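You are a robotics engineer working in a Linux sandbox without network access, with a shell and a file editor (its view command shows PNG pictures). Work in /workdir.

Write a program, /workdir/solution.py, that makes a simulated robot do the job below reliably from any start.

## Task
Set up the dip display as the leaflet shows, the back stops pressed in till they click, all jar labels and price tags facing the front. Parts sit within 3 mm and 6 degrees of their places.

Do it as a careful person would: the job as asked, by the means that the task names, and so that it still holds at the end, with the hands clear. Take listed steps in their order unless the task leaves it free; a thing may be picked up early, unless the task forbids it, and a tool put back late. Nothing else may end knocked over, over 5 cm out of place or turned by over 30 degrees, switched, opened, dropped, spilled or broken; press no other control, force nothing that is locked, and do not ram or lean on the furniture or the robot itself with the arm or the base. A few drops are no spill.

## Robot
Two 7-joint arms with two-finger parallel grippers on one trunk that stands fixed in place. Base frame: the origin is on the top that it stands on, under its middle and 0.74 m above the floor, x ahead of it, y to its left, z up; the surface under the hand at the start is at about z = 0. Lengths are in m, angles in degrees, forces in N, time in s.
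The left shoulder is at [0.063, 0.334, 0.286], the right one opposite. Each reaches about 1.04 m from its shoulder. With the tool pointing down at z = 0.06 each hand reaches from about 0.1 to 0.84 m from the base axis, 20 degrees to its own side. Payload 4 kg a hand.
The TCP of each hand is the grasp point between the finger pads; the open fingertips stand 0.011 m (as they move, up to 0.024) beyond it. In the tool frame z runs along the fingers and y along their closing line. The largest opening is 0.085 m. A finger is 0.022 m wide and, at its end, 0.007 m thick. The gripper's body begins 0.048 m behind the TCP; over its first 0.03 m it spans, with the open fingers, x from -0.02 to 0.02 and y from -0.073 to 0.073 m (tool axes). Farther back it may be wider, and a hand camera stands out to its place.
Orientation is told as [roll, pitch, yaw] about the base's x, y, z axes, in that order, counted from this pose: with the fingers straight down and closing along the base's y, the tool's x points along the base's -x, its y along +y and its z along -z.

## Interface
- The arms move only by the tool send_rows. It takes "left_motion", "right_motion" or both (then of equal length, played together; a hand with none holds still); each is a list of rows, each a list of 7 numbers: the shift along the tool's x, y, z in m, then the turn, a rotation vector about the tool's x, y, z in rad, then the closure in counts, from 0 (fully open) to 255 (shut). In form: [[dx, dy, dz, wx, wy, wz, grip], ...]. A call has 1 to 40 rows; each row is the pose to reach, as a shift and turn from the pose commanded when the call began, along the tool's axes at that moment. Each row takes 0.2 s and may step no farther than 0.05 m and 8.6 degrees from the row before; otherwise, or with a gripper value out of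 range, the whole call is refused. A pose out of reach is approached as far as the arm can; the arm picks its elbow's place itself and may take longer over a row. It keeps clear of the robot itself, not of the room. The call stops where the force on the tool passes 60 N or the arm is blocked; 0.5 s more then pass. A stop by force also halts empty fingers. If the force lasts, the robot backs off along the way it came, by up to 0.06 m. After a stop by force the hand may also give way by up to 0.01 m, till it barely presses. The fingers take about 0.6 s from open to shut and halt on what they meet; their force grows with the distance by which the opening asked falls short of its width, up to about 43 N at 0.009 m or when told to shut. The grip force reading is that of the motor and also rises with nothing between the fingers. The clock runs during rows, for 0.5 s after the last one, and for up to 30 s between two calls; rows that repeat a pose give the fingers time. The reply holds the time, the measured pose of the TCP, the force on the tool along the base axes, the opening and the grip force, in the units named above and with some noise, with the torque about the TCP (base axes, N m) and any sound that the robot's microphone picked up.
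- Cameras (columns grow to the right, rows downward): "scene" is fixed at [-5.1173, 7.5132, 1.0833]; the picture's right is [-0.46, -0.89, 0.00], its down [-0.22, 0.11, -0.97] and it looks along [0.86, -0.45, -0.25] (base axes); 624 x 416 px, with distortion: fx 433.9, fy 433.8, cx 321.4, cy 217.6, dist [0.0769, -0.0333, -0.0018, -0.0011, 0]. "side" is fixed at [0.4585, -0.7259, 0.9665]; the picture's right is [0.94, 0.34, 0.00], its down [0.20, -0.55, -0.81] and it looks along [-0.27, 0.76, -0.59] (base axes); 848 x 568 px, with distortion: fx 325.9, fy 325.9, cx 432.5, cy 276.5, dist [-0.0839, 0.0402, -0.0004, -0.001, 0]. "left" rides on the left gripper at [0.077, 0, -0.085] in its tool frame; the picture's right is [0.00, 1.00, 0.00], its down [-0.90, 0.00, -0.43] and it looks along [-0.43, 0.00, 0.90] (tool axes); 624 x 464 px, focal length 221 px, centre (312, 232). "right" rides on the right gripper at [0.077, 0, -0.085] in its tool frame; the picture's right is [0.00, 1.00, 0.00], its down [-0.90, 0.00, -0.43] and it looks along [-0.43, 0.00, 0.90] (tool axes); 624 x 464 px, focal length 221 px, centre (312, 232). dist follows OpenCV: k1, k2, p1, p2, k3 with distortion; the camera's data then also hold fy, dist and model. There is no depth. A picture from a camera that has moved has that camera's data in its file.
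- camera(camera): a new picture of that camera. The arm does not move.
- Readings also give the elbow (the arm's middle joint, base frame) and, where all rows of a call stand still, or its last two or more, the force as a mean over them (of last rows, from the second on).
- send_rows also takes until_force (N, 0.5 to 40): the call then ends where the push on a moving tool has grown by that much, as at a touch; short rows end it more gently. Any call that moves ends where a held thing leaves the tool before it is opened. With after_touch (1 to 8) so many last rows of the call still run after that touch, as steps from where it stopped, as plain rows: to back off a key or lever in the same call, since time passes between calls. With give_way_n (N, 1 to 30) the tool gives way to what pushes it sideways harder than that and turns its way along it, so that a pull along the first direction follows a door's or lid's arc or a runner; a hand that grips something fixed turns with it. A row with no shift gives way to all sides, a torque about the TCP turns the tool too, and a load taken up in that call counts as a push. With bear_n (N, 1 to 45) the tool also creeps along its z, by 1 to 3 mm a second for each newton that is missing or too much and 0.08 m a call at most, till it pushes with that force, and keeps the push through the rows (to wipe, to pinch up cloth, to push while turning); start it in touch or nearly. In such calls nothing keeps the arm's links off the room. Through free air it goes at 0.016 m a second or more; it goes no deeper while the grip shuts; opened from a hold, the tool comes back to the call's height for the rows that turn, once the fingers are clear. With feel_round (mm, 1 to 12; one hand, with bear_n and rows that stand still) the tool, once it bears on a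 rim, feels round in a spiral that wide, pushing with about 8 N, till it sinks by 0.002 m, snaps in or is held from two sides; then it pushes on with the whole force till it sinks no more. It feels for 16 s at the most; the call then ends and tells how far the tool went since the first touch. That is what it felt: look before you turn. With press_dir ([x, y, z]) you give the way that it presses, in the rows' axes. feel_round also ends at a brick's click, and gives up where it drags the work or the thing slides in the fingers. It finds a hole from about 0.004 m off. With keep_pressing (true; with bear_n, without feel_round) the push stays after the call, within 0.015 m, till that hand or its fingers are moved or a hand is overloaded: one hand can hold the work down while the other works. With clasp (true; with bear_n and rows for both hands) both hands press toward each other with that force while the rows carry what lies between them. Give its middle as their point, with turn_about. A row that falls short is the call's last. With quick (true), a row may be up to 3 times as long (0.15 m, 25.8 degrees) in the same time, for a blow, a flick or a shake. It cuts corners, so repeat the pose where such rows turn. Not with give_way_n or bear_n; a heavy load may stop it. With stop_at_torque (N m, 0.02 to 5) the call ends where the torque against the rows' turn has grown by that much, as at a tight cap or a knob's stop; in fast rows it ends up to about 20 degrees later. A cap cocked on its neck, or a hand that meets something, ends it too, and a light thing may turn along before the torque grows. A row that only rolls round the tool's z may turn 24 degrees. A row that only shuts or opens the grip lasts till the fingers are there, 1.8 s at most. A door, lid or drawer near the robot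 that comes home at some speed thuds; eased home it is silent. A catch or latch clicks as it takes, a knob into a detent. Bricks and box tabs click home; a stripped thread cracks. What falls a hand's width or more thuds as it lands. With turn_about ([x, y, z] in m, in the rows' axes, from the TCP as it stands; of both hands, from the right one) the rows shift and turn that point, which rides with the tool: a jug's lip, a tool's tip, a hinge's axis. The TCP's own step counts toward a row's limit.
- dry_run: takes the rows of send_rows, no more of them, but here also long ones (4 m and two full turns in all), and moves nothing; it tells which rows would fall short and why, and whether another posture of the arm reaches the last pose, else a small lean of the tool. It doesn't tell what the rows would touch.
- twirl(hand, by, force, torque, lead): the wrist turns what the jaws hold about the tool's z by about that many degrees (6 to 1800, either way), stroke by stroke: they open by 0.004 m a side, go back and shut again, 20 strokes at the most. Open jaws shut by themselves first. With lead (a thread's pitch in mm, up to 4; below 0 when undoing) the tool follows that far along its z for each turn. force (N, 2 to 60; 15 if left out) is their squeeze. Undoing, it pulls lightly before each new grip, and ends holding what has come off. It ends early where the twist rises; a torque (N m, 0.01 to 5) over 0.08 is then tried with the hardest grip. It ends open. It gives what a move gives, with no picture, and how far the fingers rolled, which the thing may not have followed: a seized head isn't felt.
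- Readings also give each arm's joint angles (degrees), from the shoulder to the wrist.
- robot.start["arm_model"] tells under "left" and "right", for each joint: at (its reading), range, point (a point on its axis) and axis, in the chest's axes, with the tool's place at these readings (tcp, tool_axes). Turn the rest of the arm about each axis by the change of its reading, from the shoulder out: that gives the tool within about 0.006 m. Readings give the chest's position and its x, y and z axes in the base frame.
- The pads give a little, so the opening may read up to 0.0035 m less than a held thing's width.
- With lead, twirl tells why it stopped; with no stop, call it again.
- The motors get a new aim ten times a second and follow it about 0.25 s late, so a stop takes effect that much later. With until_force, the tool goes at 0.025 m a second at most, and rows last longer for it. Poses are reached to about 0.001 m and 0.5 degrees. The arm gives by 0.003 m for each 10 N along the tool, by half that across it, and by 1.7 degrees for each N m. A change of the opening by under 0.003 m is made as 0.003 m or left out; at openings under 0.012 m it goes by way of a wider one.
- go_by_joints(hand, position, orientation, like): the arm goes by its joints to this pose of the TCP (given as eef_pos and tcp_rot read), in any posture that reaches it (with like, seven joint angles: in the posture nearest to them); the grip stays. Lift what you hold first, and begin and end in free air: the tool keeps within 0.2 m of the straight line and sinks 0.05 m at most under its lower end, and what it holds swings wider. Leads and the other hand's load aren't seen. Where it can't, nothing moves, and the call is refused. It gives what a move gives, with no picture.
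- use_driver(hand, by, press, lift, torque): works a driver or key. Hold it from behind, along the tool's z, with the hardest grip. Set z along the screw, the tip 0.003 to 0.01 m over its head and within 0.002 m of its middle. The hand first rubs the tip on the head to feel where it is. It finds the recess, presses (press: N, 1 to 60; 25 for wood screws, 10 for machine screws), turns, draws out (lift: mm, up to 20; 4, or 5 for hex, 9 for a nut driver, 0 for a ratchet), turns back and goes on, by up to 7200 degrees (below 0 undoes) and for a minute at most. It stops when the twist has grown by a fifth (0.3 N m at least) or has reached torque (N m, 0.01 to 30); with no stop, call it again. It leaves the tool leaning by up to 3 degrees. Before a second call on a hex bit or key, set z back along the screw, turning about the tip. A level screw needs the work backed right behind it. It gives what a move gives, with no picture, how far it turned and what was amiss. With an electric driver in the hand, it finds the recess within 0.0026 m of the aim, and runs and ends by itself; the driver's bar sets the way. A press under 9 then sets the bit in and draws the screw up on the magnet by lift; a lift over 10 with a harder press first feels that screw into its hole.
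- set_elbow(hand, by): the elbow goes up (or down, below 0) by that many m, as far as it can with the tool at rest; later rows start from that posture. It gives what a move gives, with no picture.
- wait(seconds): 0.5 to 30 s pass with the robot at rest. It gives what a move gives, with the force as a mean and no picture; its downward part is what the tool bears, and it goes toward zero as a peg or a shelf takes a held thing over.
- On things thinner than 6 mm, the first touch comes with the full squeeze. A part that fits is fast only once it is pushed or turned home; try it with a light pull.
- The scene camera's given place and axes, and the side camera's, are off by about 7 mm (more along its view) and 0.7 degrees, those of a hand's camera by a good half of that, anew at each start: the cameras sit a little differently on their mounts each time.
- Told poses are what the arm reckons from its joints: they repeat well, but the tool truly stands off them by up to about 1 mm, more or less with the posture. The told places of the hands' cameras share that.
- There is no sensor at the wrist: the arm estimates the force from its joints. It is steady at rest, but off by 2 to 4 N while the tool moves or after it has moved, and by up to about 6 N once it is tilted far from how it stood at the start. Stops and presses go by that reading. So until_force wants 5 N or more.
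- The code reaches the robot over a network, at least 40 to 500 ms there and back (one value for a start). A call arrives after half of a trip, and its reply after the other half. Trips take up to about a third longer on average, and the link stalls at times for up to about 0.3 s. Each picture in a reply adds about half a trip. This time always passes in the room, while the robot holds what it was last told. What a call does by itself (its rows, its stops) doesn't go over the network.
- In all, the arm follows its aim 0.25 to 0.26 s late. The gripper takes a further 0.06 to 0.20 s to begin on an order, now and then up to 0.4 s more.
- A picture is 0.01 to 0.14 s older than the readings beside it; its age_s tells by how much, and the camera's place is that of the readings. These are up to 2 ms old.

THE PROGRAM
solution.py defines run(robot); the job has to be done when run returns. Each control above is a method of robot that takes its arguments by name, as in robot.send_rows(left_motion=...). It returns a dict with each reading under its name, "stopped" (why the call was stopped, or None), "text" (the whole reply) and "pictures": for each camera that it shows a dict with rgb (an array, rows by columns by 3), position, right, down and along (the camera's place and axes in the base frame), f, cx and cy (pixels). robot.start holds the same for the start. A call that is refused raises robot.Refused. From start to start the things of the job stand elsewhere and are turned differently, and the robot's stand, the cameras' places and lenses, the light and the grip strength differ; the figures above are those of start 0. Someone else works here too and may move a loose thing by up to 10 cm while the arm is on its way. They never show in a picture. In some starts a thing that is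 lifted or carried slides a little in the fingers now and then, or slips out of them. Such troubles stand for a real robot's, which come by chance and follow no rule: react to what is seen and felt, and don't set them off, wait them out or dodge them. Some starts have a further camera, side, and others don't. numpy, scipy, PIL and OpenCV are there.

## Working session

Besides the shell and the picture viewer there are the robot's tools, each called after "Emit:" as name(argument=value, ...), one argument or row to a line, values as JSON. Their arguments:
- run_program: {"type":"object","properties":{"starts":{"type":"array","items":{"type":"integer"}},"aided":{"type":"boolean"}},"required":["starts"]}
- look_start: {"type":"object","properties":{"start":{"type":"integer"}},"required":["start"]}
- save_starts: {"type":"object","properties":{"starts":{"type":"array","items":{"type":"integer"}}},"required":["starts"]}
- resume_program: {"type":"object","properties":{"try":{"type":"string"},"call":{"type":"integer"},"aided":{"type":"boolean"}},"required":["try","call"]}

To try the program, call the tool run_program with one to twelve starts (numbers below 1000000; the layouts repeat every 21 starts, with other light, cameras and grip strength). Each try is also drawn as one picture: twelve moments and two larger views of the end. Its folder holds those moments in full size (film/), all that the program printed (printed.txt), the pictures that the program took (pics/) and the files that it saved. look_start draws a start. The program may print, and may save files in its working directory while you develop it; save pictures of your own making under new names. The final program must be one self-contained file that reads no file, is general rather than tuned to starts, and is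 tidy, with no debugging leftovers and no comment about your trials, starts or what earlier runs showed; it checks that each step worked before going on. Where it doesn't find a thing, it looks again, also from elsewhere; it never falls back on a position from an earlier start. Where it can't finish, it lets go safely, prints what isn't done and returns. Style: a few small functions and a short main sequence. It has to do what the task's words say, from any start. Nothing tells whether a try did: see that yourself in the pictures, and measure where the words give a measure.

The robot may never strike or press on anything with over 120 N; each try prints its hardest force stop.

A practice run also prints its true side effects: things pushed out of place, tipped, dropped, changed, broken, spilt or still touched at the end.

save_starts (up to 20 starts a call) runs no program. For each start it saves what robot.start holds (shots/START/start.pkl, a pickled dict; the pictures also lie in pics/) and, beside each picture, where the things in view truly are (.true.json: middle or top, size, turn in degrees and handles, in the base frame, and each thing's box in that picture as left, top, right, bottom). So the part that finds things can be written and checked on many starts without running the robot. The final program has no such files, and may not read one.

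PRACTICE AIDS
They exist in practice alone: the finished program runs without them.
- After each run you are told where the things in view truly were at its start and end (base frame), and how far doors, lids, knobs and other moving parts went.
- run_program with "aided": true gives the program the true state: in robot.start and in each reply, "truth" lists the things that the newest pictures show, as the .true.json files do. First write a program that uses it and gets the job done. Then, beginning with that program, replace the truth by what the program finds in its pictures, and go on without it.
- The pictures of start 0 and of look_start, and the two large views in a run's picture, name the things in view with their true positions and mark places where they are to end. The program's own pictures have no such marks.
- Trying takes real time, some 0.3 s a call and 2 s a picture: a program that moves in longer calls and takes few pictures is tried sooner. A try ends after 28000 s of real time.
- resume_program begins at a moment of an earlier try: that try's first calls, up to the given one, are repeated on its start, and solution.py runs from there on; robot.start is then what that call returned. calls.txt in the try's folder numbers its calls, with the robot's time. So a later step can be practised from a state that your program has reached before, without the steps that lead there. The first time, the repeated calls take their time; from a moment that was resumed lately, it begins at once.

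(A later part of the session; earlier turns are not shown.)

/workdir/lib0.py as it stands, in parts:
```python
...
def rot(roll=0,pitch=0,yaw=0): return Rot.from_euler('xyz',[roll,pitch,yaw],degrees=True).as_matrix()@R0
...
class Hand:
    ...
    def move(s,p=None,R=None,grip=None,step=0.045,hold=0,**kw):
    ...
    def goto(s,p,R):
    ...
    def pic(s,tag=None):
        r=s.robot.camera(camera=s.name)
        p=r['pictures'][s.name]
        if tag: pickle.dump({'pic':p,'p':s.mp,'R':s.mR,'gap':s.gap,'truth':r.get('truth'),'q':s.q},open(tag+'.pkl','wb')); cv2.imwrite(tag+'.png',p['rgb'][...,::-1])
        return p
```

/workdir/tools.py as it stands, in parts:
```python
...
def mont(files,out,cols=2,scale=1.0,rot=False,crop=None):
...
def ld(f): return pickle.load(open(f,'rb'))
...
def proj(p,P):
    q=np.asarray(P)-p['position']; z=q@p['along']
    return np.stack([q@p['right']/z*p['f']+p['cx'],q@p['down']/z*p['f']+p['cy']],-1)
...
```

View /workdir/m1.png

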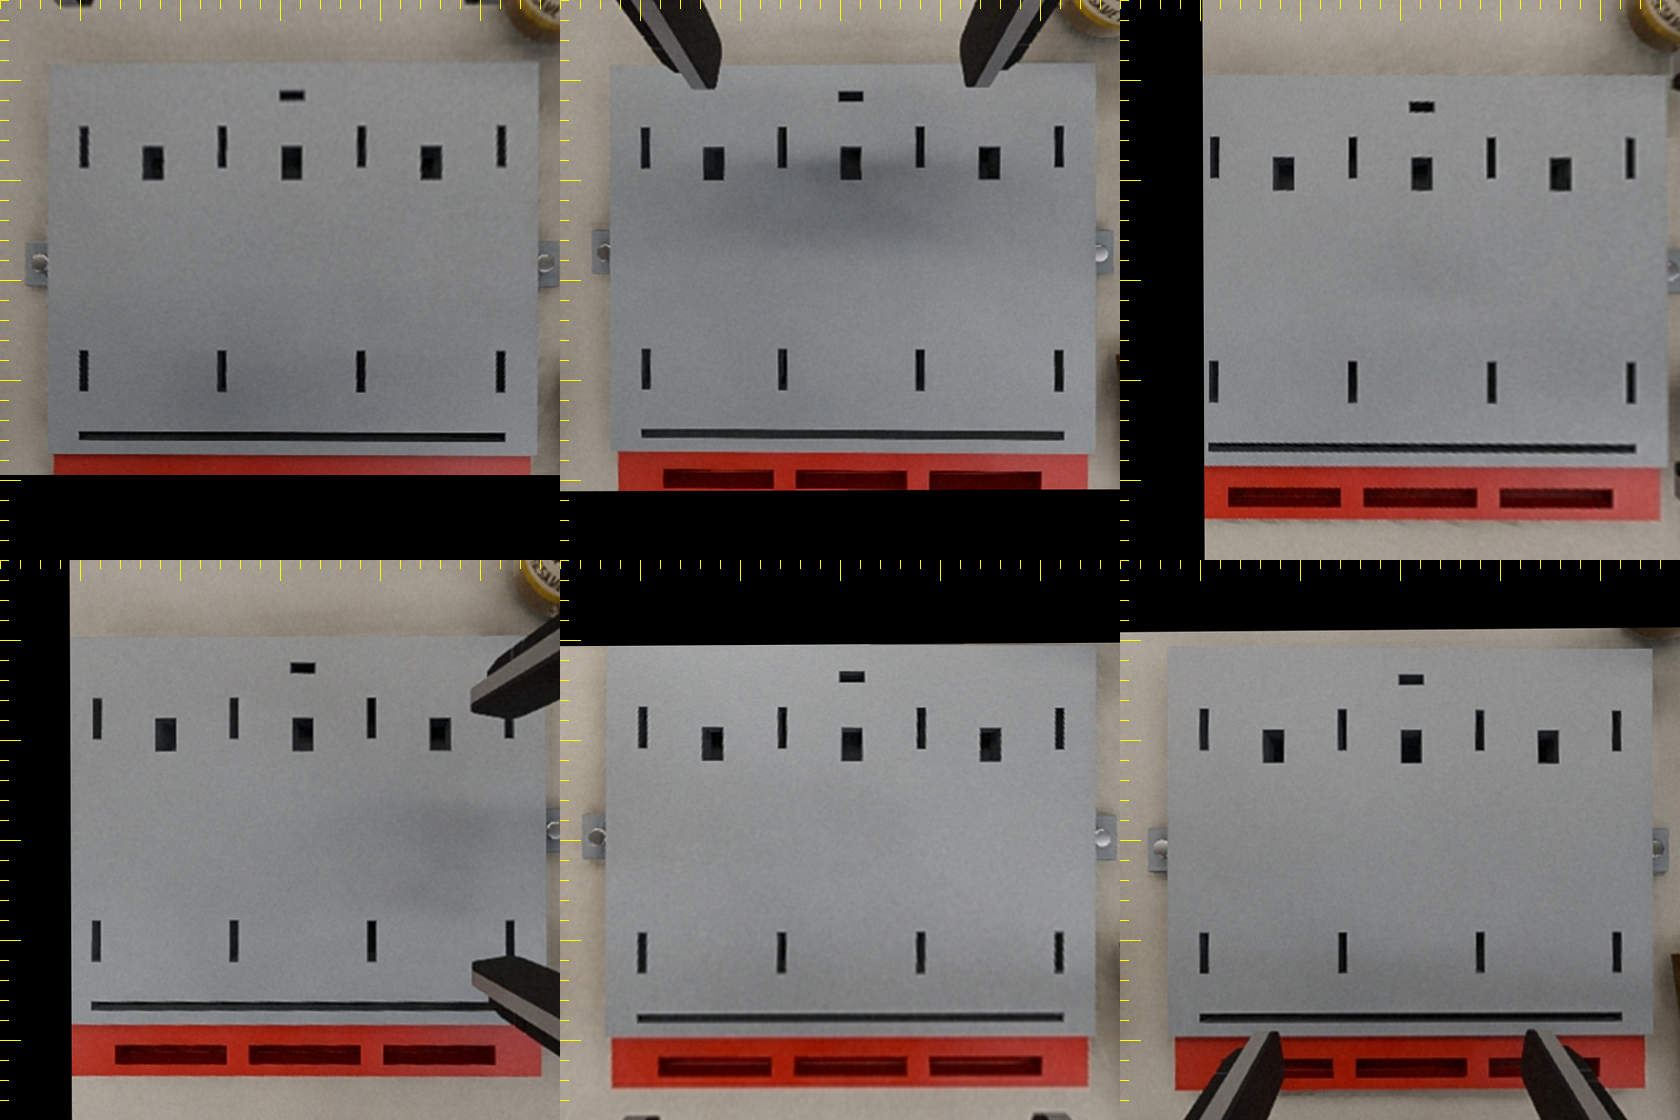

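```bash
cd /workdir; cat > edge.py <<'EOF'
from tools import *
from scipy.spatial.transform import Rotation as Rot
from scipy.optimize import least_squares
from scipy.ndimage import map_coordinates
def rv(w): return Rot.from_rotvec(w).as_matrix()
def cam(p,m):
    R=np.stack([p['right'],p['down'],p['along']],1); R=Rot.from_matrix(R).as_matrix()
    q=dict(p); q['position']=p['position']+R@m[:3]; R=R@rv(m[3:6]); q['right'],q['down'],q['along']=R.T
    if len(m)>6: q['f']=p['f']*(1+m[6])
    return q
def rect_pts(cx,cy,sx,sy,z,n=None,inset=0.0015):
    P=[];T=[]
    for k,(a,b) in enumerate([((1,-1),(1,1)),((1,1),(-1,1)),((-1,1),(-1,-1)),((-1,-1),(1,-1))]):
        A=np.array([cx+a[0]*sx/2,cy+a[1]*sy/2,z]); B=np.array([cx+b[0]*sx/2,cy+b[1]*sy/2,z]); L=np.linalg.norm(B-A); t=(B-A)/L
        m=n[k%2]; s=np.linspace(inset,L-inset,m) if m>1 else np.array([L/2])
        P.append(A+s[:,None]*t); T.append(np.tile(np.cross(t,[0,0,1]),(m,1)))
    return np.vstack(P),np.vstack(T)   # T outward normal
def measure(c,img,P,N,r,thr=4):
    uv=proj(c,P); t=proj(c,P+np.cross(N,[0,0,1])*1e-4)-uv; o=proj(c,P+N*1e-4)-uv
    n=np.stack([-t[:,1],t[:,0]],1); n/=np.linalg.norm(n,axis=1)[:,None]; n*=np.sign((n*o).sum(1))[:,None]
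    s=np.arange(-r-1,r+1.01,0.25); Q=uv[:,None]+s[None,:,None]*n[:,None]
    pr=map_coordinates(img,[Q[...,1],Q[...,0]],order=3,mode='nearest')
    g=pr[:,4:]-pr[:,:-4]; s=s[2:-2]; k=np.clip(g.argmax(1),1,len(s)-2); i=np.arange(len(k))
    a,b,cc=g[i,k-1],g[i,k],g[i,k+1]; d=s[k]+0.25*0.5*(a-cc)/np.minimum(a-2*b+cc,-1e-6)
    ok=(b>thr)&(abs(d)<r)&(uv[:,0]>4)&(uv[:,0]<619)&(uv[:,1]>4)&(uv[:,1]<459)
    return uv+d[:,None]*n,n,ok
EOF
cat > fitbase.py <<'EOF'
from edge import *
d='runs/006_start0/'
V=[ld(d+f'cal{i}.pkl')['pic'] for i in range(12)]
G=[cv2.GaussianBlur(v['rgb'].astype('f4').mean(2),(0,0),0.6) for v in V]
G2=[cv2.GaussianBlur(v['rgb'][...,0].astype('f4'),(0,0),0.6) for v in V]
names='x y z yaw pitch dx dl dw hx hl hw gx gl gw fx fl fw tx tl tw tz tp bx bl bw rx'.split()
g0=np.array([0.293,0.0995,0.02,0,0.069,0.056,0.0205,0.0046,0.049,0.0166,0.0106,0.082,0.005,0.0126,-0.088,0.0046,0.212,-0.115,0.010,0.058,0.015,0.069,0,0.195,0.244,-0.127])
def model(g):
    p=dict(zip(names,g)); L=[]
    for k in range(4):
        for s in (-1,1): L.append(rect_pts(s*p['dx'],(k-1.5)*p['pitch'],p['dl'],p['dw'],p['z'],(1,8))+(0,1))
    for k in range(3): L.append(rect_pts(p['hx'],(k-1)*p['pitch'],p['hl'],p['hw'],p['z'],(4,6))+(0,1))
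    L.append(rect_pts(p['gx'],0,p['gl'],p['gw'],p['z'],(5,1))+(0,1))
    L.append(rect_pts(p['fx'],0,p['fl'],p['fw'],p['z'],(20,1))+(0,1))
    for k in range(3): L.append(rect_pts(p['tx'],(k-1)*p['tp'],p['tl'],p['tw'],p['tz'],(10,3))+(1,1))
    L.append(rect_pts(p['bx'],0,p['bl'],p['bw'],p['z'],(15,15),0.01)+(2,1))
    R=rv([0,0,p['yaw']])
    P=np.vstack([l[0] for l in L])@R.T+[p['x'],p['y'],0]; N=np.vstack([l[1] for l in L])@R.T
    return P,N,np.concatenate([[l[2]]*len(l[0]) for l in L])
G3=[cv2.GaussianBlur(v['rgb'][...,0].astype('f4')-v['rgb'][...,2],(0,0),0.8) for v in V]
x=np.concatenate([g0,np.zeros(7),np.zeros(6*len(V))]); ng=len(g0)
def cams(x): return [cam(cam(v,x[ng:ng+7]),x[ng+7+6*i:ng+13+6*i]) for i,v in enumerate(V)]
for it,(r,w) in enumerate([(8,1e5),(6,1e5),(3,1e5),(2,1e5),(1.5,1e5),(1.5,1e5),(1.5,300),(1.2,300)]):
    P,N,K=model(x[:ng]); M=[]
    for c,a,b,e in zip(cams(x),G,G2,G3):
        m=[measure(c,im,P,N,r,t) for im,t in ((a,10),(b,10),(e,3))]
        M.append([np.choose(K[:,None],[u[0] for u in m]),np.choose(K[:,None],[u[1] for u in m]),np.choose(K,[u[2] for u in m])])
    def res(x):
        P,N,K=model(x[:ng])
        return np.concatenate([((proj(c,P[ok])-q[ok])*n[ok]).sum(1) for c,(q,n,ok) in zip(cams(x),M)]+[x[ng+7:]*w*np.tile([1,1,1,.2,.2,.2],len(V)),(x[4:ng]-g0[4:])*(1e4 if it<2 else 1),x[ng+6:ng+7]*(1e4 if it<4 else 1)])
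    s=least_squares(res,x,loss='soft_l1',f_scale=0.3,x_scale=1e-3,max_nfev=15); x=s.x
    print(it,np.median(abs(s.fun)),len(s.fun),x[ng:ng+7])
    if it in(5,7): print({n:round(v*1000,2) for n,v in zip(names,x)})
print(x[ng+7:].reshape(-1,6)*1000)
pickle.dump(x[ng:ng+7],open('mount0R.pkl','wb'))
EOF
time python3 fitbase.py
```

```text
0 0.2685515583398543 2983 [ 0.0002 -0.0051 -0.0008  0.0011  0.0004  0.      0.    ]
1 0.15872665986358347 4406 [-0.001  -0.0053 -0.0001  0.0014  0.0053  0.0008 -0.    ]
2 0.12981183376432034 4395 [-0.0016 -0.006   0.0025  0.0023  0.0091 -0.0018  0.    ]
3 0.1299846555279674 4390 [-0.0016 -0.006   0.0025  0.0023  0.0089 -0.0018  0.    ]
4 0.12800524001639918 4389 [-0.0015 -0.0059  0.0018  0.0019  0.0084 -0.0016  0.0011]
5 0.12859333559784275 4388 [-0.0015 -0.0059  0.0018  0.0019  0.0084 -0.0016  0.0011]
{'x': np.float64(290.26), 'y': np.float64(99.52), 'z': np.float64(19.34), 'yaw': np.float64(3.18), 'pitch': np.float64(68.15), 'dx': np.float64(55.12), 'dl': np.float64(20.27), 'dw': np.float64(4.26), 'hx': np.float64(47.08), 'hl': np.float64(16.38), 'hw': np.float64(10.29), 'gx': np.float64(80.2), 'gl': np.float64(5.14), 'gw': np.float64(12.19), 'fx': np.float64(-87.16), 'fl': np.float64(4.36), 'fw': np.float64(209.02), 'tx': np.float64(-114.28), 'tl': np.float64(9.72), 'tw': np.float64(56.79), 'tz': np.float64(14.11), 'tp': np.float64(68.18), 'bx': np.float64(-0.11), 'bl': np.float64(192.5), 'bw': np.float64(240.43), 'rx': np.float64(-127.0)}
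6 0.09455394744818807 4388 [-0.0017 -0.0062  0.0014  0.0012  0.0076  0.0022  0.0028]
7 0.09407437114825726 4388 [-0.0017 -0.0061  0.0014  0.0011  0.0076  0.0023  0.0029]
{'x': np.float64(289.99), 'y': np.float64(99.86), 'z': np.float64(20.15), 'yaw': np.float64(-0.67), 'pitch': np.float64(67.9), 'dx': np.float64(54.92), 'dl': np.float64(20.19), 'dw': np.float64(4.25), 'hx': np.float64(46.92), 'hl': np.float64(16.32), 'hw': np.float64(10.25), 'gx': np.float64(79.9), 'gl': np.float64(5.14), 'gw': np.float64(12.13), 'fx': np.float64(-86.87), 'fl': np.float64(4.35), 'fw': np.float64(208.36), 'tx': np.float64(-113.76), 'tl': np.float64(9.68), 'tw': np.float64(56.54), 'tz': np.float64(15.19), 'tp': np.float64(67.88), 'bx': np.float64(-0.14), 'bl': np.float64(191.83), 'bw': np.float64(239.56), 'rx': np.float64(-127.0)}
[[ 0.162   0.0206 -0.06    0.2079  1.0644  0.3438]
 [ 0.1072  0.0085 -0.0194  1.5552  2.2432  0.5822]
 [-0.0468  0.0962  0.0174  1.1884  0.3261  0.3678]
 [-0.1182 -0.0905 -0.0649  2.2964  1.3301  0.4138]
 [-0.0463  0.2255 -0.0485  0.7782 -0.3946 -0.1279]
 [ 0.1302 -0.0233  0.1104  1.9818 -1.1079 -0.0084]
 [-0.1838 -0.1025 -0.0905 -0.7423 -0.8031 -0.6039]
 [-0.0225  0.0249 -0.1928  0.2628 -1.3429 -0.207 ]
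 [-0.0501  0.0574  0.2138 -2.0093 -0.7247 -0.8862]
 [ 0.2305  0.0277 -0.0803 -0.3684 -0.8593  0.3691]
 [-0.023  -0.3024 -0.0353 -3.8702  0.036  -0.3629]
 [-0.1347  0.05    0.2594 -1.9085  0.3959  0.1086]]
real	0m38.842s
user	0m47.602s
sys	0m0.407s
```

```bash
cd /workdir; cat > meas1.py <<'EOF'
from edge import *
m=ld('mount0R.pkl')
def plane(p,o,u,v,ur,vr,res):
    U,Vv=np.meshgrid(np.arange(ur[0],ur[1],res),np.arange(vr[0],vr[1],res))
    uv=proj(p,o+U[...,None]*u+Vv[...,None]*v).astype('f4')
    im=cv2.remap(p['rgb'],uv[...,0],uv[...,1],cv2.INTER_CUBIC)[...,::-1]
    im=np.clip((im/255.)**0.55*280,0,255).astype('u1').copy()
    ov=im.copy()
    for k in range(-30,30):
        x=int(round((k*0.01-ur[0])/res)); y=int(round((k*0.01-vr[0])/res)); c=(0,255,255) if k%5==0 else (255,255,0)
        cv2.line(ov,(x,0),(x,9999),c,1); cv2.line(ov,(0,y),(9999,y),c,1)
    im=cv2.addWeighted(im,0.75,ov,0.25,0)
    for k in range(-30,30):
        x=int(round((k*0.01-ur[0])/res)); y=int(round((k*0.01-vr[0])/res))
        if k%(1 if res<0.0002 else 2)==0: cv2.putText(im,str(k*10),(x-8,12),0,0.4,(0,0,255),1); cv2.putText(im,str(k*10),(0,y+4),0,0.4,(0,0,255),1)
    return im
if __name__=='__main__':
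    d='runs/006_start0/'
    o=[]
    for n,ax in (('stop%s0',0),('tag%s0',1)):
        own=ld(d+n%'_own'+'.pkl'); p=cam(ld(d+n%'_side'+'.pkl')['pic'],m)
        o.append(plane(p,own['p'],own['R'][:,ax],own['R'][:,2],(-0.12,0.12),(-0.23,0.07),0.0003))
    mont(o,'m1.png',2)
    o=[]
    for n,ax,off in (('stop%s0',0,0.006),('stop%s2',1,0.0),('tag%s2',0,0.0045)):
        own=ld(d+n%'_own'+'.pkl'); p=cam(ld(d+n%'_side'+'.pkl')['pic'],m)
        o.append(plane(p,own['p']-[0,off,0],own['R'][:,ax],own['R'][:,2],(-0.035,0.035),(-0.03,0.065),0.00012))
    mont(o,'m2.png',3)
EOF
python3 meas1.py
```

```text
(no output)
```

View /workdir/m1.png

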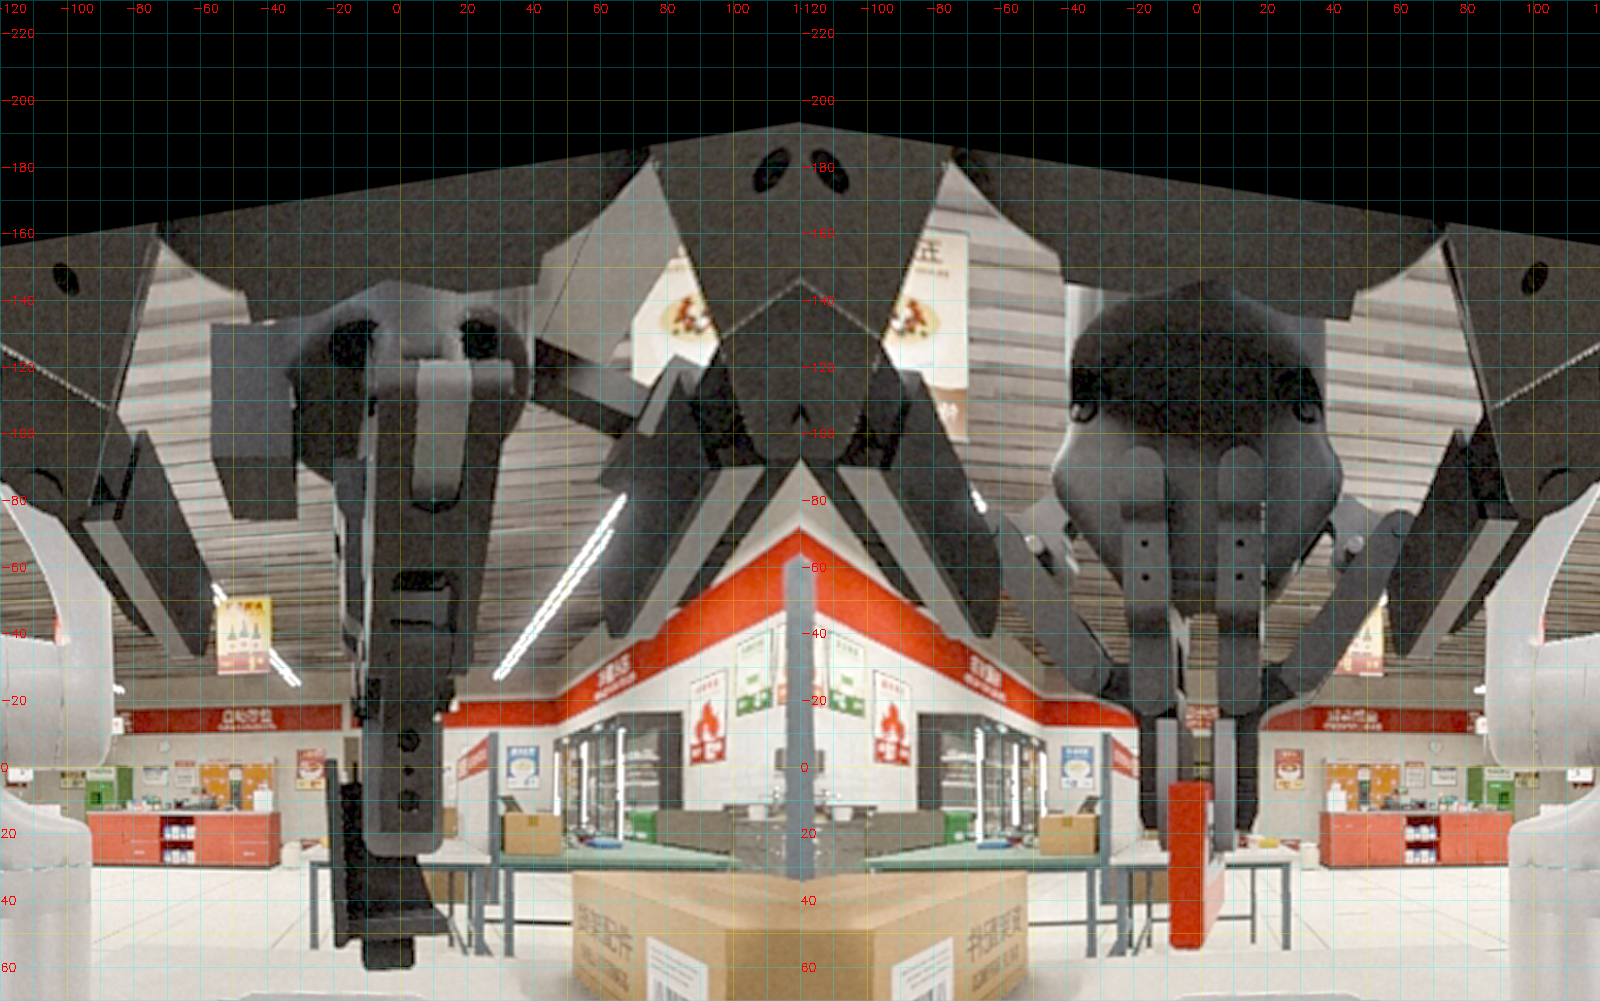

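View /workdir/m2.png

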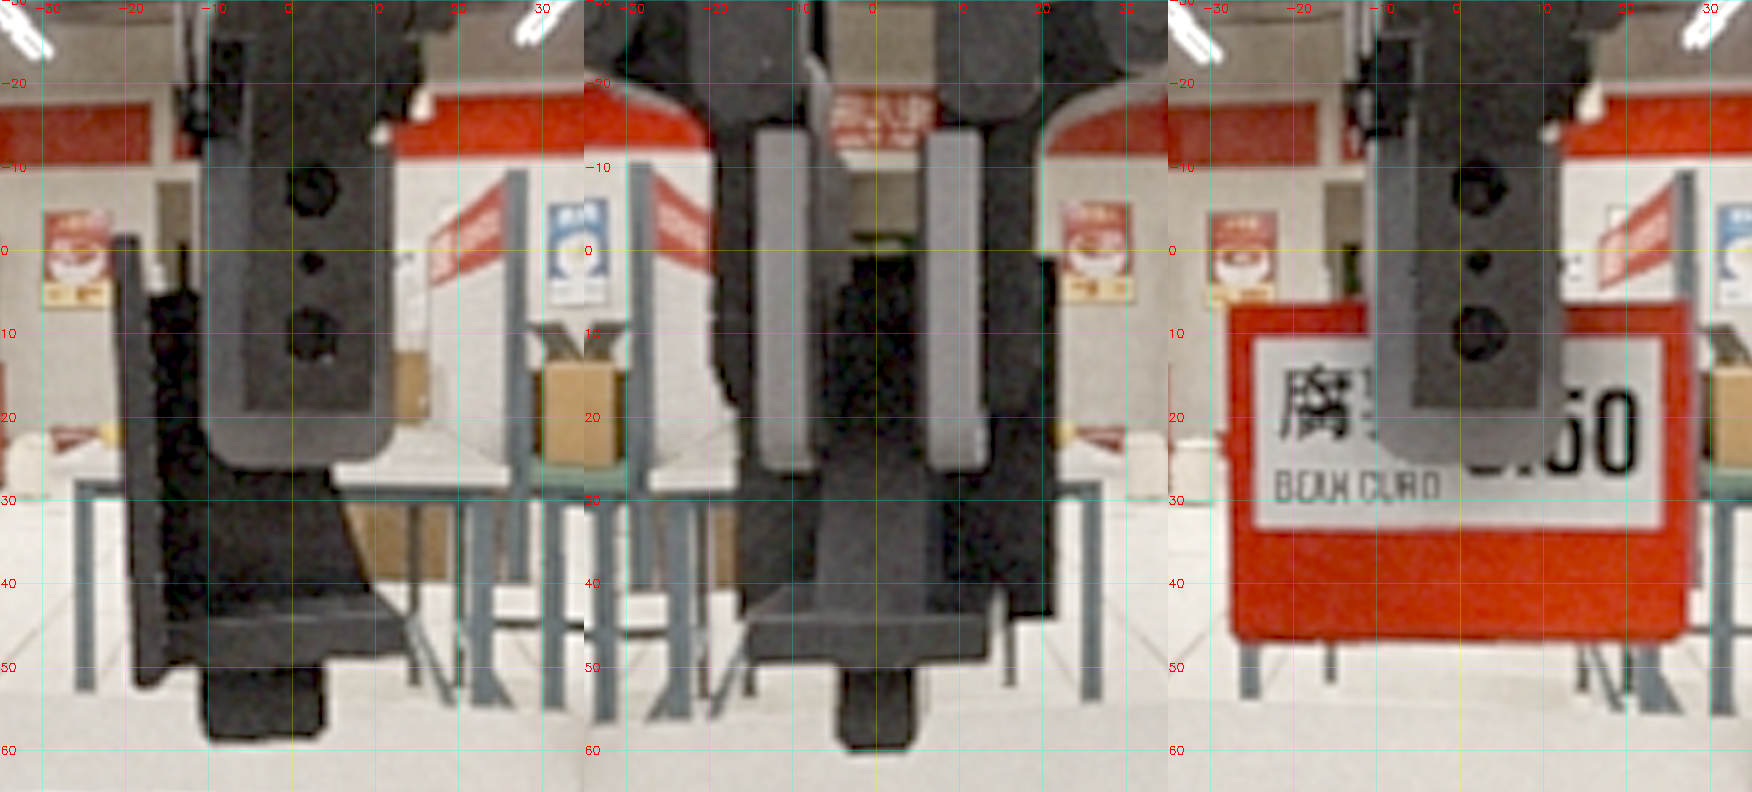

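```bash
cd /workdir; cat > meas2.py <<'EOF'
from meas1 import *
def fr(yaw):
    c,s=np.cos(np.radians(yaw)),np.sin(np.radians(yaw)); return np.array([c,s,0]),np.array([-s,c,0])
ex,ey=fr(8)
o=[]
for f in ('runs/004_start0/board0.pkl','runs/004_start0/board1.pkl','runs/006_start0/stop1.pkl'):
    p=cam(ld(f)['pic'],m)
    o.append(plane(p,np.array([0.1595,-0.177,0.016]),-ey,-ex,(-0.14,0.17),(-0.12,0.05),0.0004))
ex,ey=fr(6)
for f in ('runs/006_start0/cal8.pkl','runs/005_start0/div_side0.pkl','runs/004_start0/pics/000_right.png'):
    if f.endswith('png'): p=cam(ld('shots/0/start.pkl')['pictures']['right'],m)
    else: p=cam(ld(f)['pic'],m)
    o.append(plane(p,np.array([0.277,0.380,0.020]),-ey,-ex,(-0.14,0.17),(-0.13,0.13),0.0004))
mont(o,'m1.png',2)
o=[]
own=ld('runs/005_start0/div_show.pkl'); 
for i in (0,):
    p=cam(ld(f'runs/005_start0/div_side{i}.pkl')['pic'],m)
    o.append(plane(p,own['p'],own['R'][:,0],own['R'][:,2],(-0.11,0.11),(-0.02,0.055),0.00015))
own=ld('runs/006_start0/fence_own0.pkl'); p=cam(ld(f'runs/006_start0/fence_side0.pkl')['pic'],m)
o.append(plane(p,own['p'],own['R'][:,0],own['R'][:,2],(-0.11,0.11),(-0.02,0.055),0.00015))
mont(o,'m2.png',1)
EOF
python3 meas2.py
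```

```text
(no output)
```

View /workdir/m1.png

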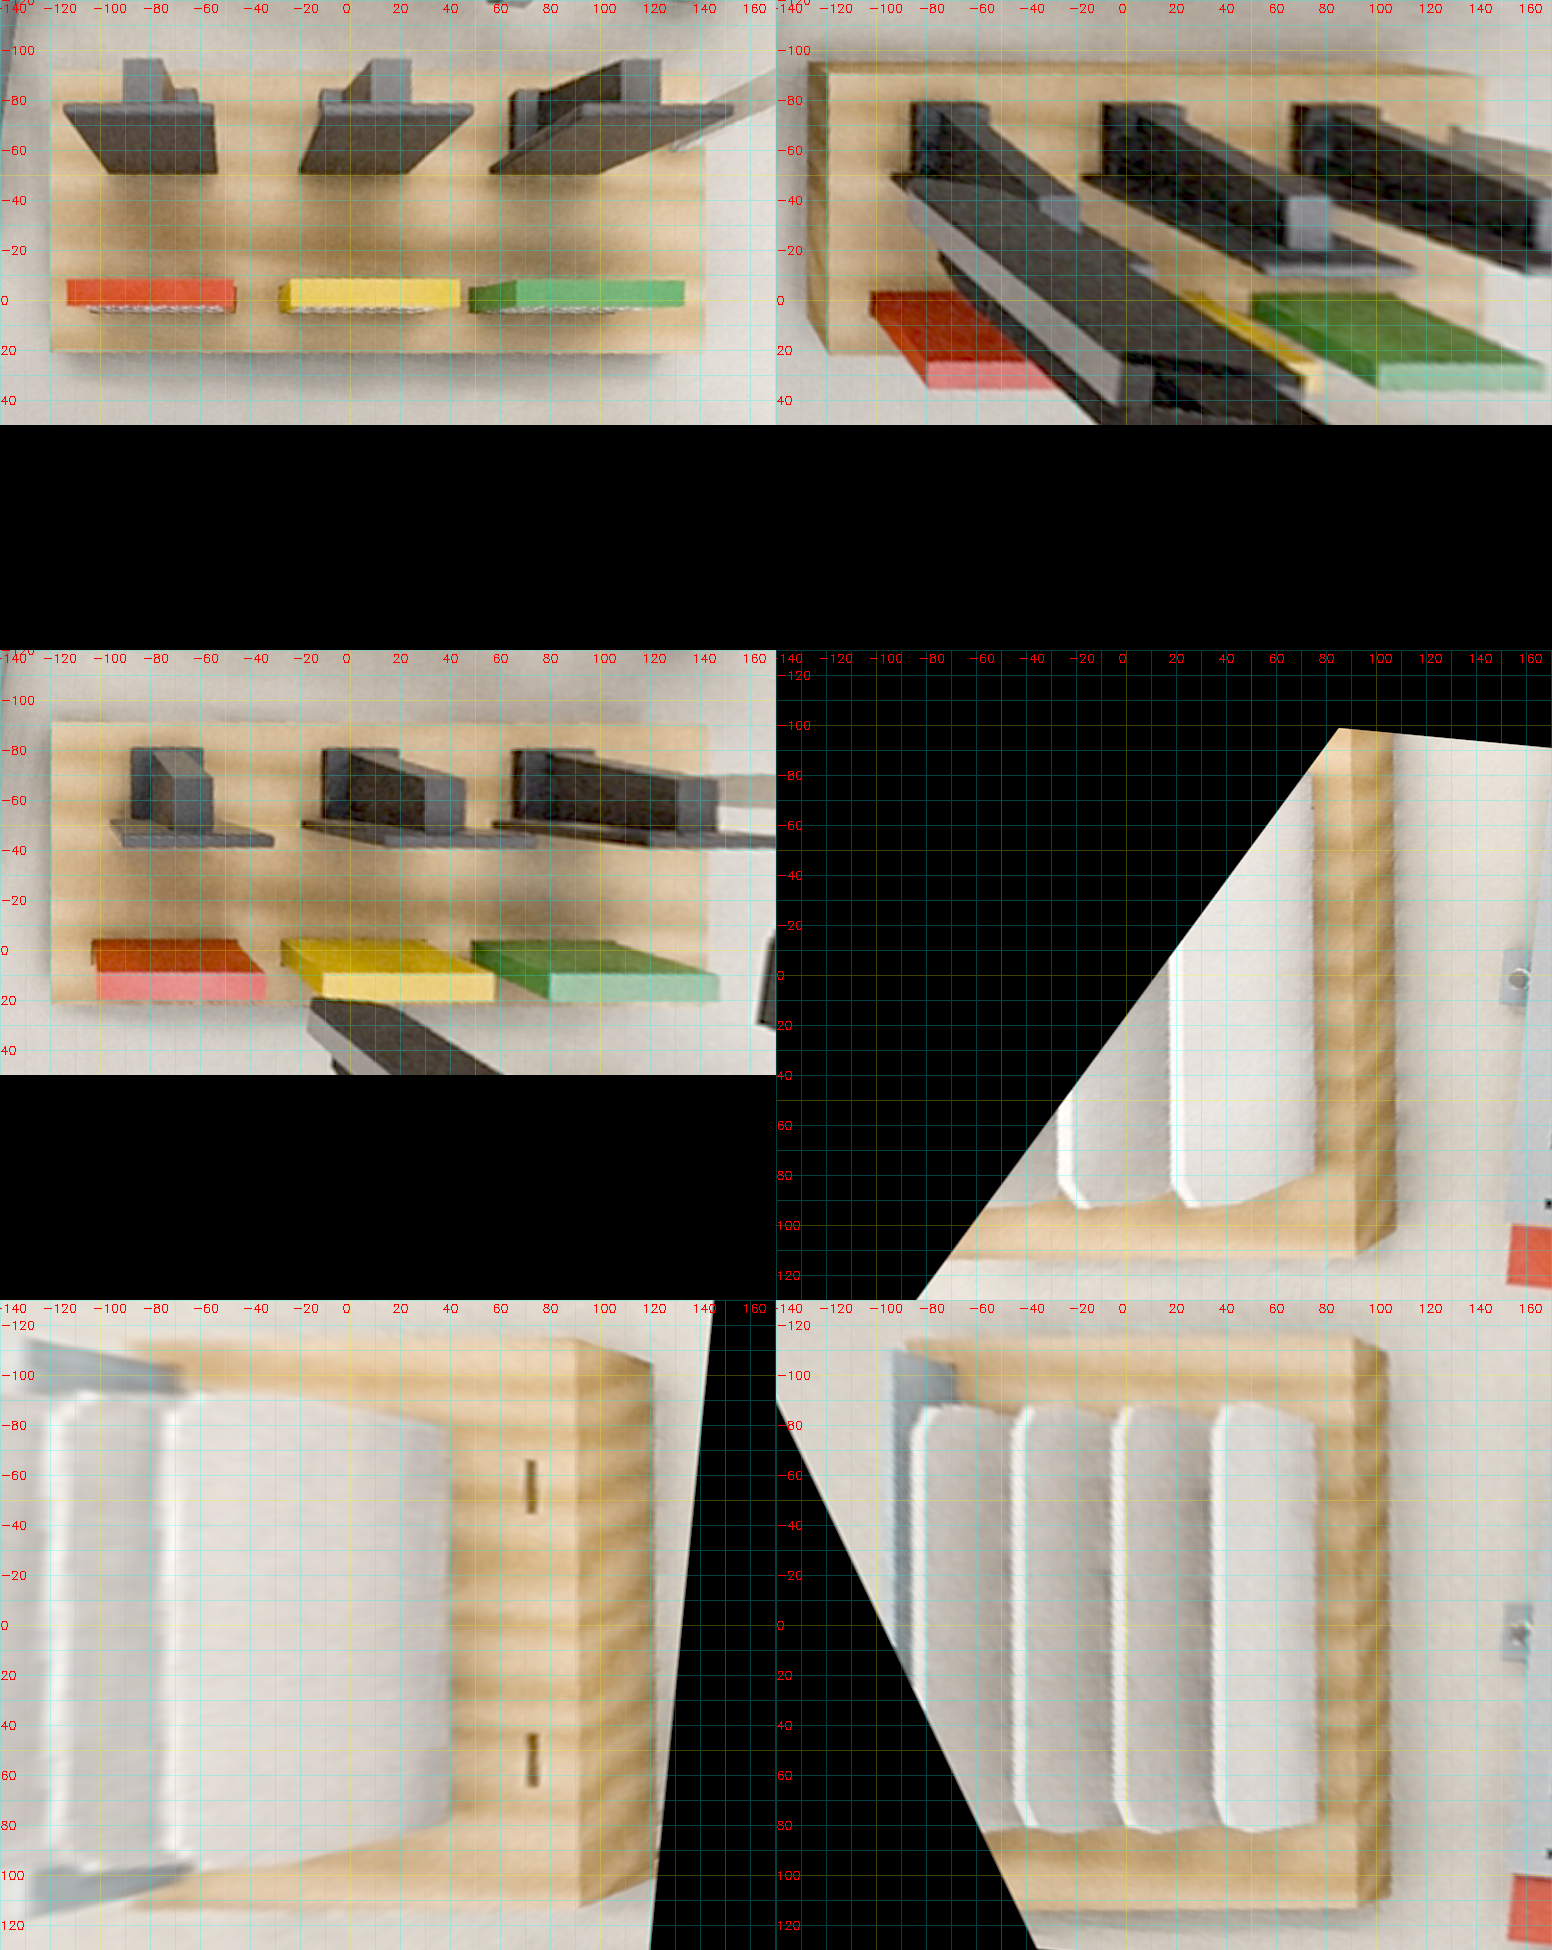

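View /workdir/m2.png

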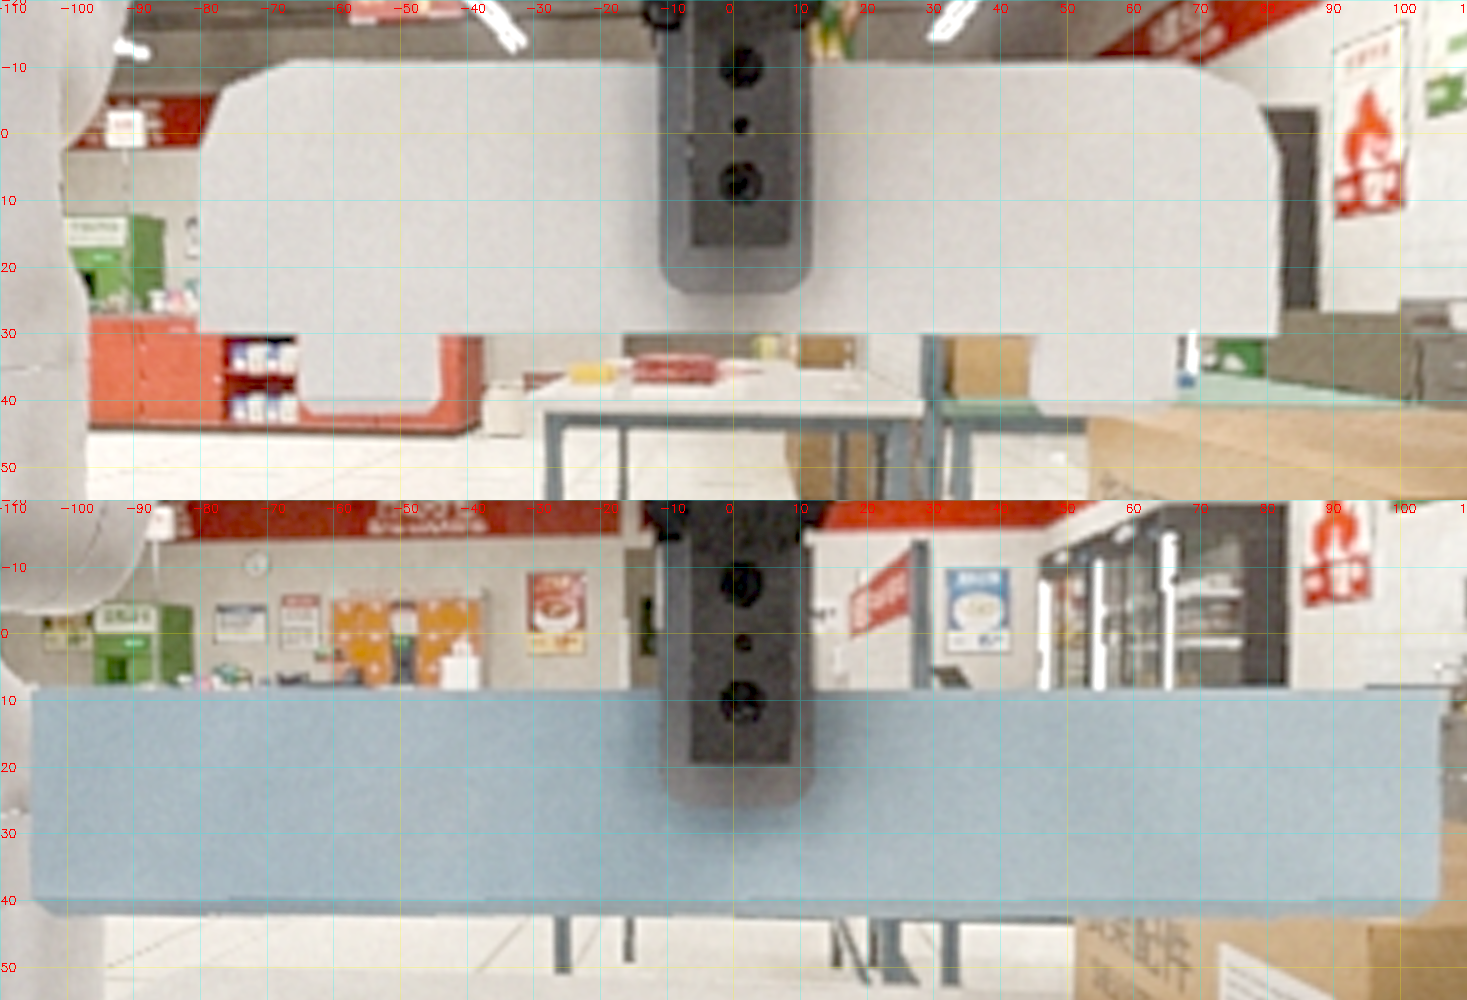

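```bash
cd /workdir; cat lib0.py > solution.py; cat >> solution.py <<'EOF'
def row(h,p,R,g): return [*map(float,h.R.T@(np.array(p)-h.p)),*map(float,Rot.from_matrix(h.R.T@R).as_rotvec()),g]
def run(robot):
    L=Hand(robot,'left'); R=Hand(robot,'right')
    R.move([0.2,-0.75,0.35]); 
    for camside,yaw in (('+y',-90),('-y',90)):
        L.goto([0.25,-0.2,0.25],rot(0,0,yaw)); L.move(grip=228)
        L.pic('a'+camside); robot.camera(camera='scene')
        for lane in (-0.318,-0.25):
          for off in (0,0.022):
            for lean in (0,10,20,30,40,50):
                Rr=Rot.from_euler('x',-lean,degrees=True).as_matrix()@rot(0,0,yaw)
                p=np.array([0.126,lane+off,0.042])-Rr[:,2]*0.018
                r=robot.dry_run(left_motion=[row(L,p+[0.1,0.1,0.1],Rr,228),row(L,p+[0.1,0.1,0.0],Rr,228),row(L,p,Rr,228)])
                print('face',camside,lane,off,lean,r['text'][:260])
    for camside,yaw in (('+x',180),('-x',0)):
        L.goto([0.3,-0.2,0.25],rot(0,0,yaw)); L.move(grip=90)
        for lane in (-0.318,-0.25):
            for lean in (0,10,20,30,40):
                Rr=Rot.from_euler('y',lean,degrees=True).as_matrix()@rot(0,0,yaw)
                p=np.array([0.126,lane,0.042])-Rr[:,2]*0.012
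                r=robot.dry_run(left_motion=[row(L,p+[0.15,0.0,0.1],Rr,90),row(L,p+[0.15,0,0.0],Rr,90),row(L,p,Rr,90)])
                print('edge',camside,lane,lean,r['text'][:260])
    L.goto([0.26,-0.25,0.2],rot(0,0,180)); L.move(grip=0); L.pic('b')
EOF
```

```text
(no output)
```

Emit:
run_program(
  starts=[18],
)

```text
start 18: the program ran to its end; ended at 89 s after 84 calls; force stops 0; side effects: none; picture: runs/007_start18/film.png
truly, at the start (base frame, m): lane divider middle [0.184, 0.032, 0.034], turned -90.0 degrees; lane divider middle [0.184, -0.004, 0.034], turned -90.0 degrees; lane divider middle [0.184, -0.04, 0.034], turned -90.0 degrees; lane divider middle [0.184, -0.076, 0.034], turned -90.0 degrees; front fence middle [0.184, 0.068, 0.023], turned 0.0 degrees; red price tag middle [0.062, -0.476, 0.026], turned -91.0 degrees; red bean curd jar middle [0.285, -0.545, 0.037], turned -130.0 degrees; red bean curd jar middle [0.42, -0.661, 0.037], turned -32.0 degrees; yellow price tag middle [0.061, -0.551, 0.026], turned -91.0 degrees; yellow sesame dip jar middle [0.293, -0.658, 0.037], turned -66.0 degrees; yellow sesame dip jar middle [0.371, -0.442, 0.037], turned -91.0 degrees; green price tag middle [0.06, -0.626, 0.026], turned -91.0 degrees; green chive dip jar middle [0.29, -0.453, 0.037], turned -37.0 degrees; green chive dip jar middle [0.403, -0.56, 0.037], turned -142.0 degrees; offer flag middle [0.125, -0.678, 0.083], turned -1.0 degrees; back stop middle [0.127, -0.477, 0.037], turned -91.0 degrees
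truly, at the end (base frame, m): lane divider middle [0.184, 0.032, 0.034], turned -90.0 degrees; lane divider middle [0.184, -0.004, 0.034], turned -90.0 degrees; lane divider middle [0.184, -0.04, 0.034], turned -90.0 degrees; lane divider middle [0.184, -0.076, 0.034], turned -90.0 degrees; front fence middle [0.184, 0.068, 0.023], turned 0.0 degrees; red price tag middle [0.062, -0.476, 0.026], turned -91.0 degrees; red bean curd jar middle [0.285, -0.545, 0.037], turned -130.0 degrees; red bean curd jar middle [0.42, -0.661, 0.037], turned -32.0 degrees; yellow price tag middle [0.061, -0.551, 0.026], turned -91.0 degrees; yellow sesame dip jar middle [0.293, -0.658, 0.037], turned -66.0 degrees; yellow sesame dip jar middle [0.371, -0.442, 0.037], turned -91.0 degrees; green price tag middle [0.06, -0.626, 0.026], turned -91.0 degrees; green chive dip jar middle [0.29, -0.453, 0.037], turned -37.0 degrees; green chive dip jar middle [0.403, -0.56, 0.037], turned -142.0 degrees; offer flag middle [0.125, -0.678, 0.083], turned -1.0 degrees; back stop middle [0.127, -0.477, 0.037], turned -91.0 degrees
rt: row 1, 2, 3 (row 1: joint 4 at its end (1 is at the shoulder); short by 0.049 m and 13.0 degrees; no clear posture reaches the last pose from here; it does with the tool turned by [-8.0, -11.0, 7.0] degrees about the base axes)
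edge +x -0.25 0 left hand would fall short: row 3 (row 3: the arm would meet the other arm; short by 0.004 m and 0.0 degrees; no clear posture reaches the last pose from here; it does with the tool turned by [-15.0, 0.0, 0.0] degrees about the base axes)
edge +x -0.25 10 every row is in reach
edge +x -0.25 20 every row is in reach
edge +x -0.25 30 every row is in reach
edge +x -0.25 40 every row is in reach
goto [ 67.  40.   4.  59.  -2.  81. 116.] [ 65.  40.  -1.  59.   0.  81. 114.] [-0.4 -0.2  0. ] None 71.8
edge -x -0.318 0 left hand would fall short: row 3 (row 3: the arm would meet the robot's body; short by 0.09 m and 0.0 degrees; no clear posture reaches the last pose from here)
edge -x -0.318 10 left hand would fall short: row 3 (row 3: the arm would meet the robot's body; short by 0.069 m and 0.0 degrees; no clear posture reaches the last pose from here)
edge -x -0.318 20 left hand would fall short: row 1, 3 (row 1: joint 4 at its end (1 is at the shoulder); short by 0.008 m and 1.0 degrees; no clear posture reaches the last pose from here)
edge -x -0.318 30 left hand would fall short: row 1, 2, 3 (row 1: joint 4 at its end (1 is at the shoulder); short by 0.031 m and 6.0 degrees; no clear posture reaches the last pose from here)
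edge -x -0.318 40 left hand would fall short: row 1, 2, 3 (row 1: joint 4 at its end (1 is at the shoulder); short by 0.049 m and 13.0 degrees; no clear posture reaches the last pose from here; it does with the tool turned by [-11.0, 0.0, 10.0] degrees about the base axes)
edge -x -0.25 0 left hand would fall short: row 3 (row 3: the arm would meet the robot's body; short by 0.048 m and 0.0 degrees; no clear posture reaches the last pose from here; it does with the tool turned by [-15.0, 0.0, 0.0] degrees about the base axes)
edge -x -0.25 10 left hand would fall short: row 3 (row 3: the arm would meet the other arm; short by 0.019 m and 0.0 degrees; no clear posture reaches the last pose from here; it does with the tool turned by [-15.0, 0.0, 3.0] degrees about the base axes)
edge -x -0.25 20 every row is in reach
edge -x -0.25 30 every row is in reach
edge -x -0.25 40 every row is in reach
goto [ 71.  47.   0.  55.  -0.  78. -71.] [ 71.  47.   2.  55.  -1.  78. -70.] [0.1 0.5 0.2] None 87.1
```

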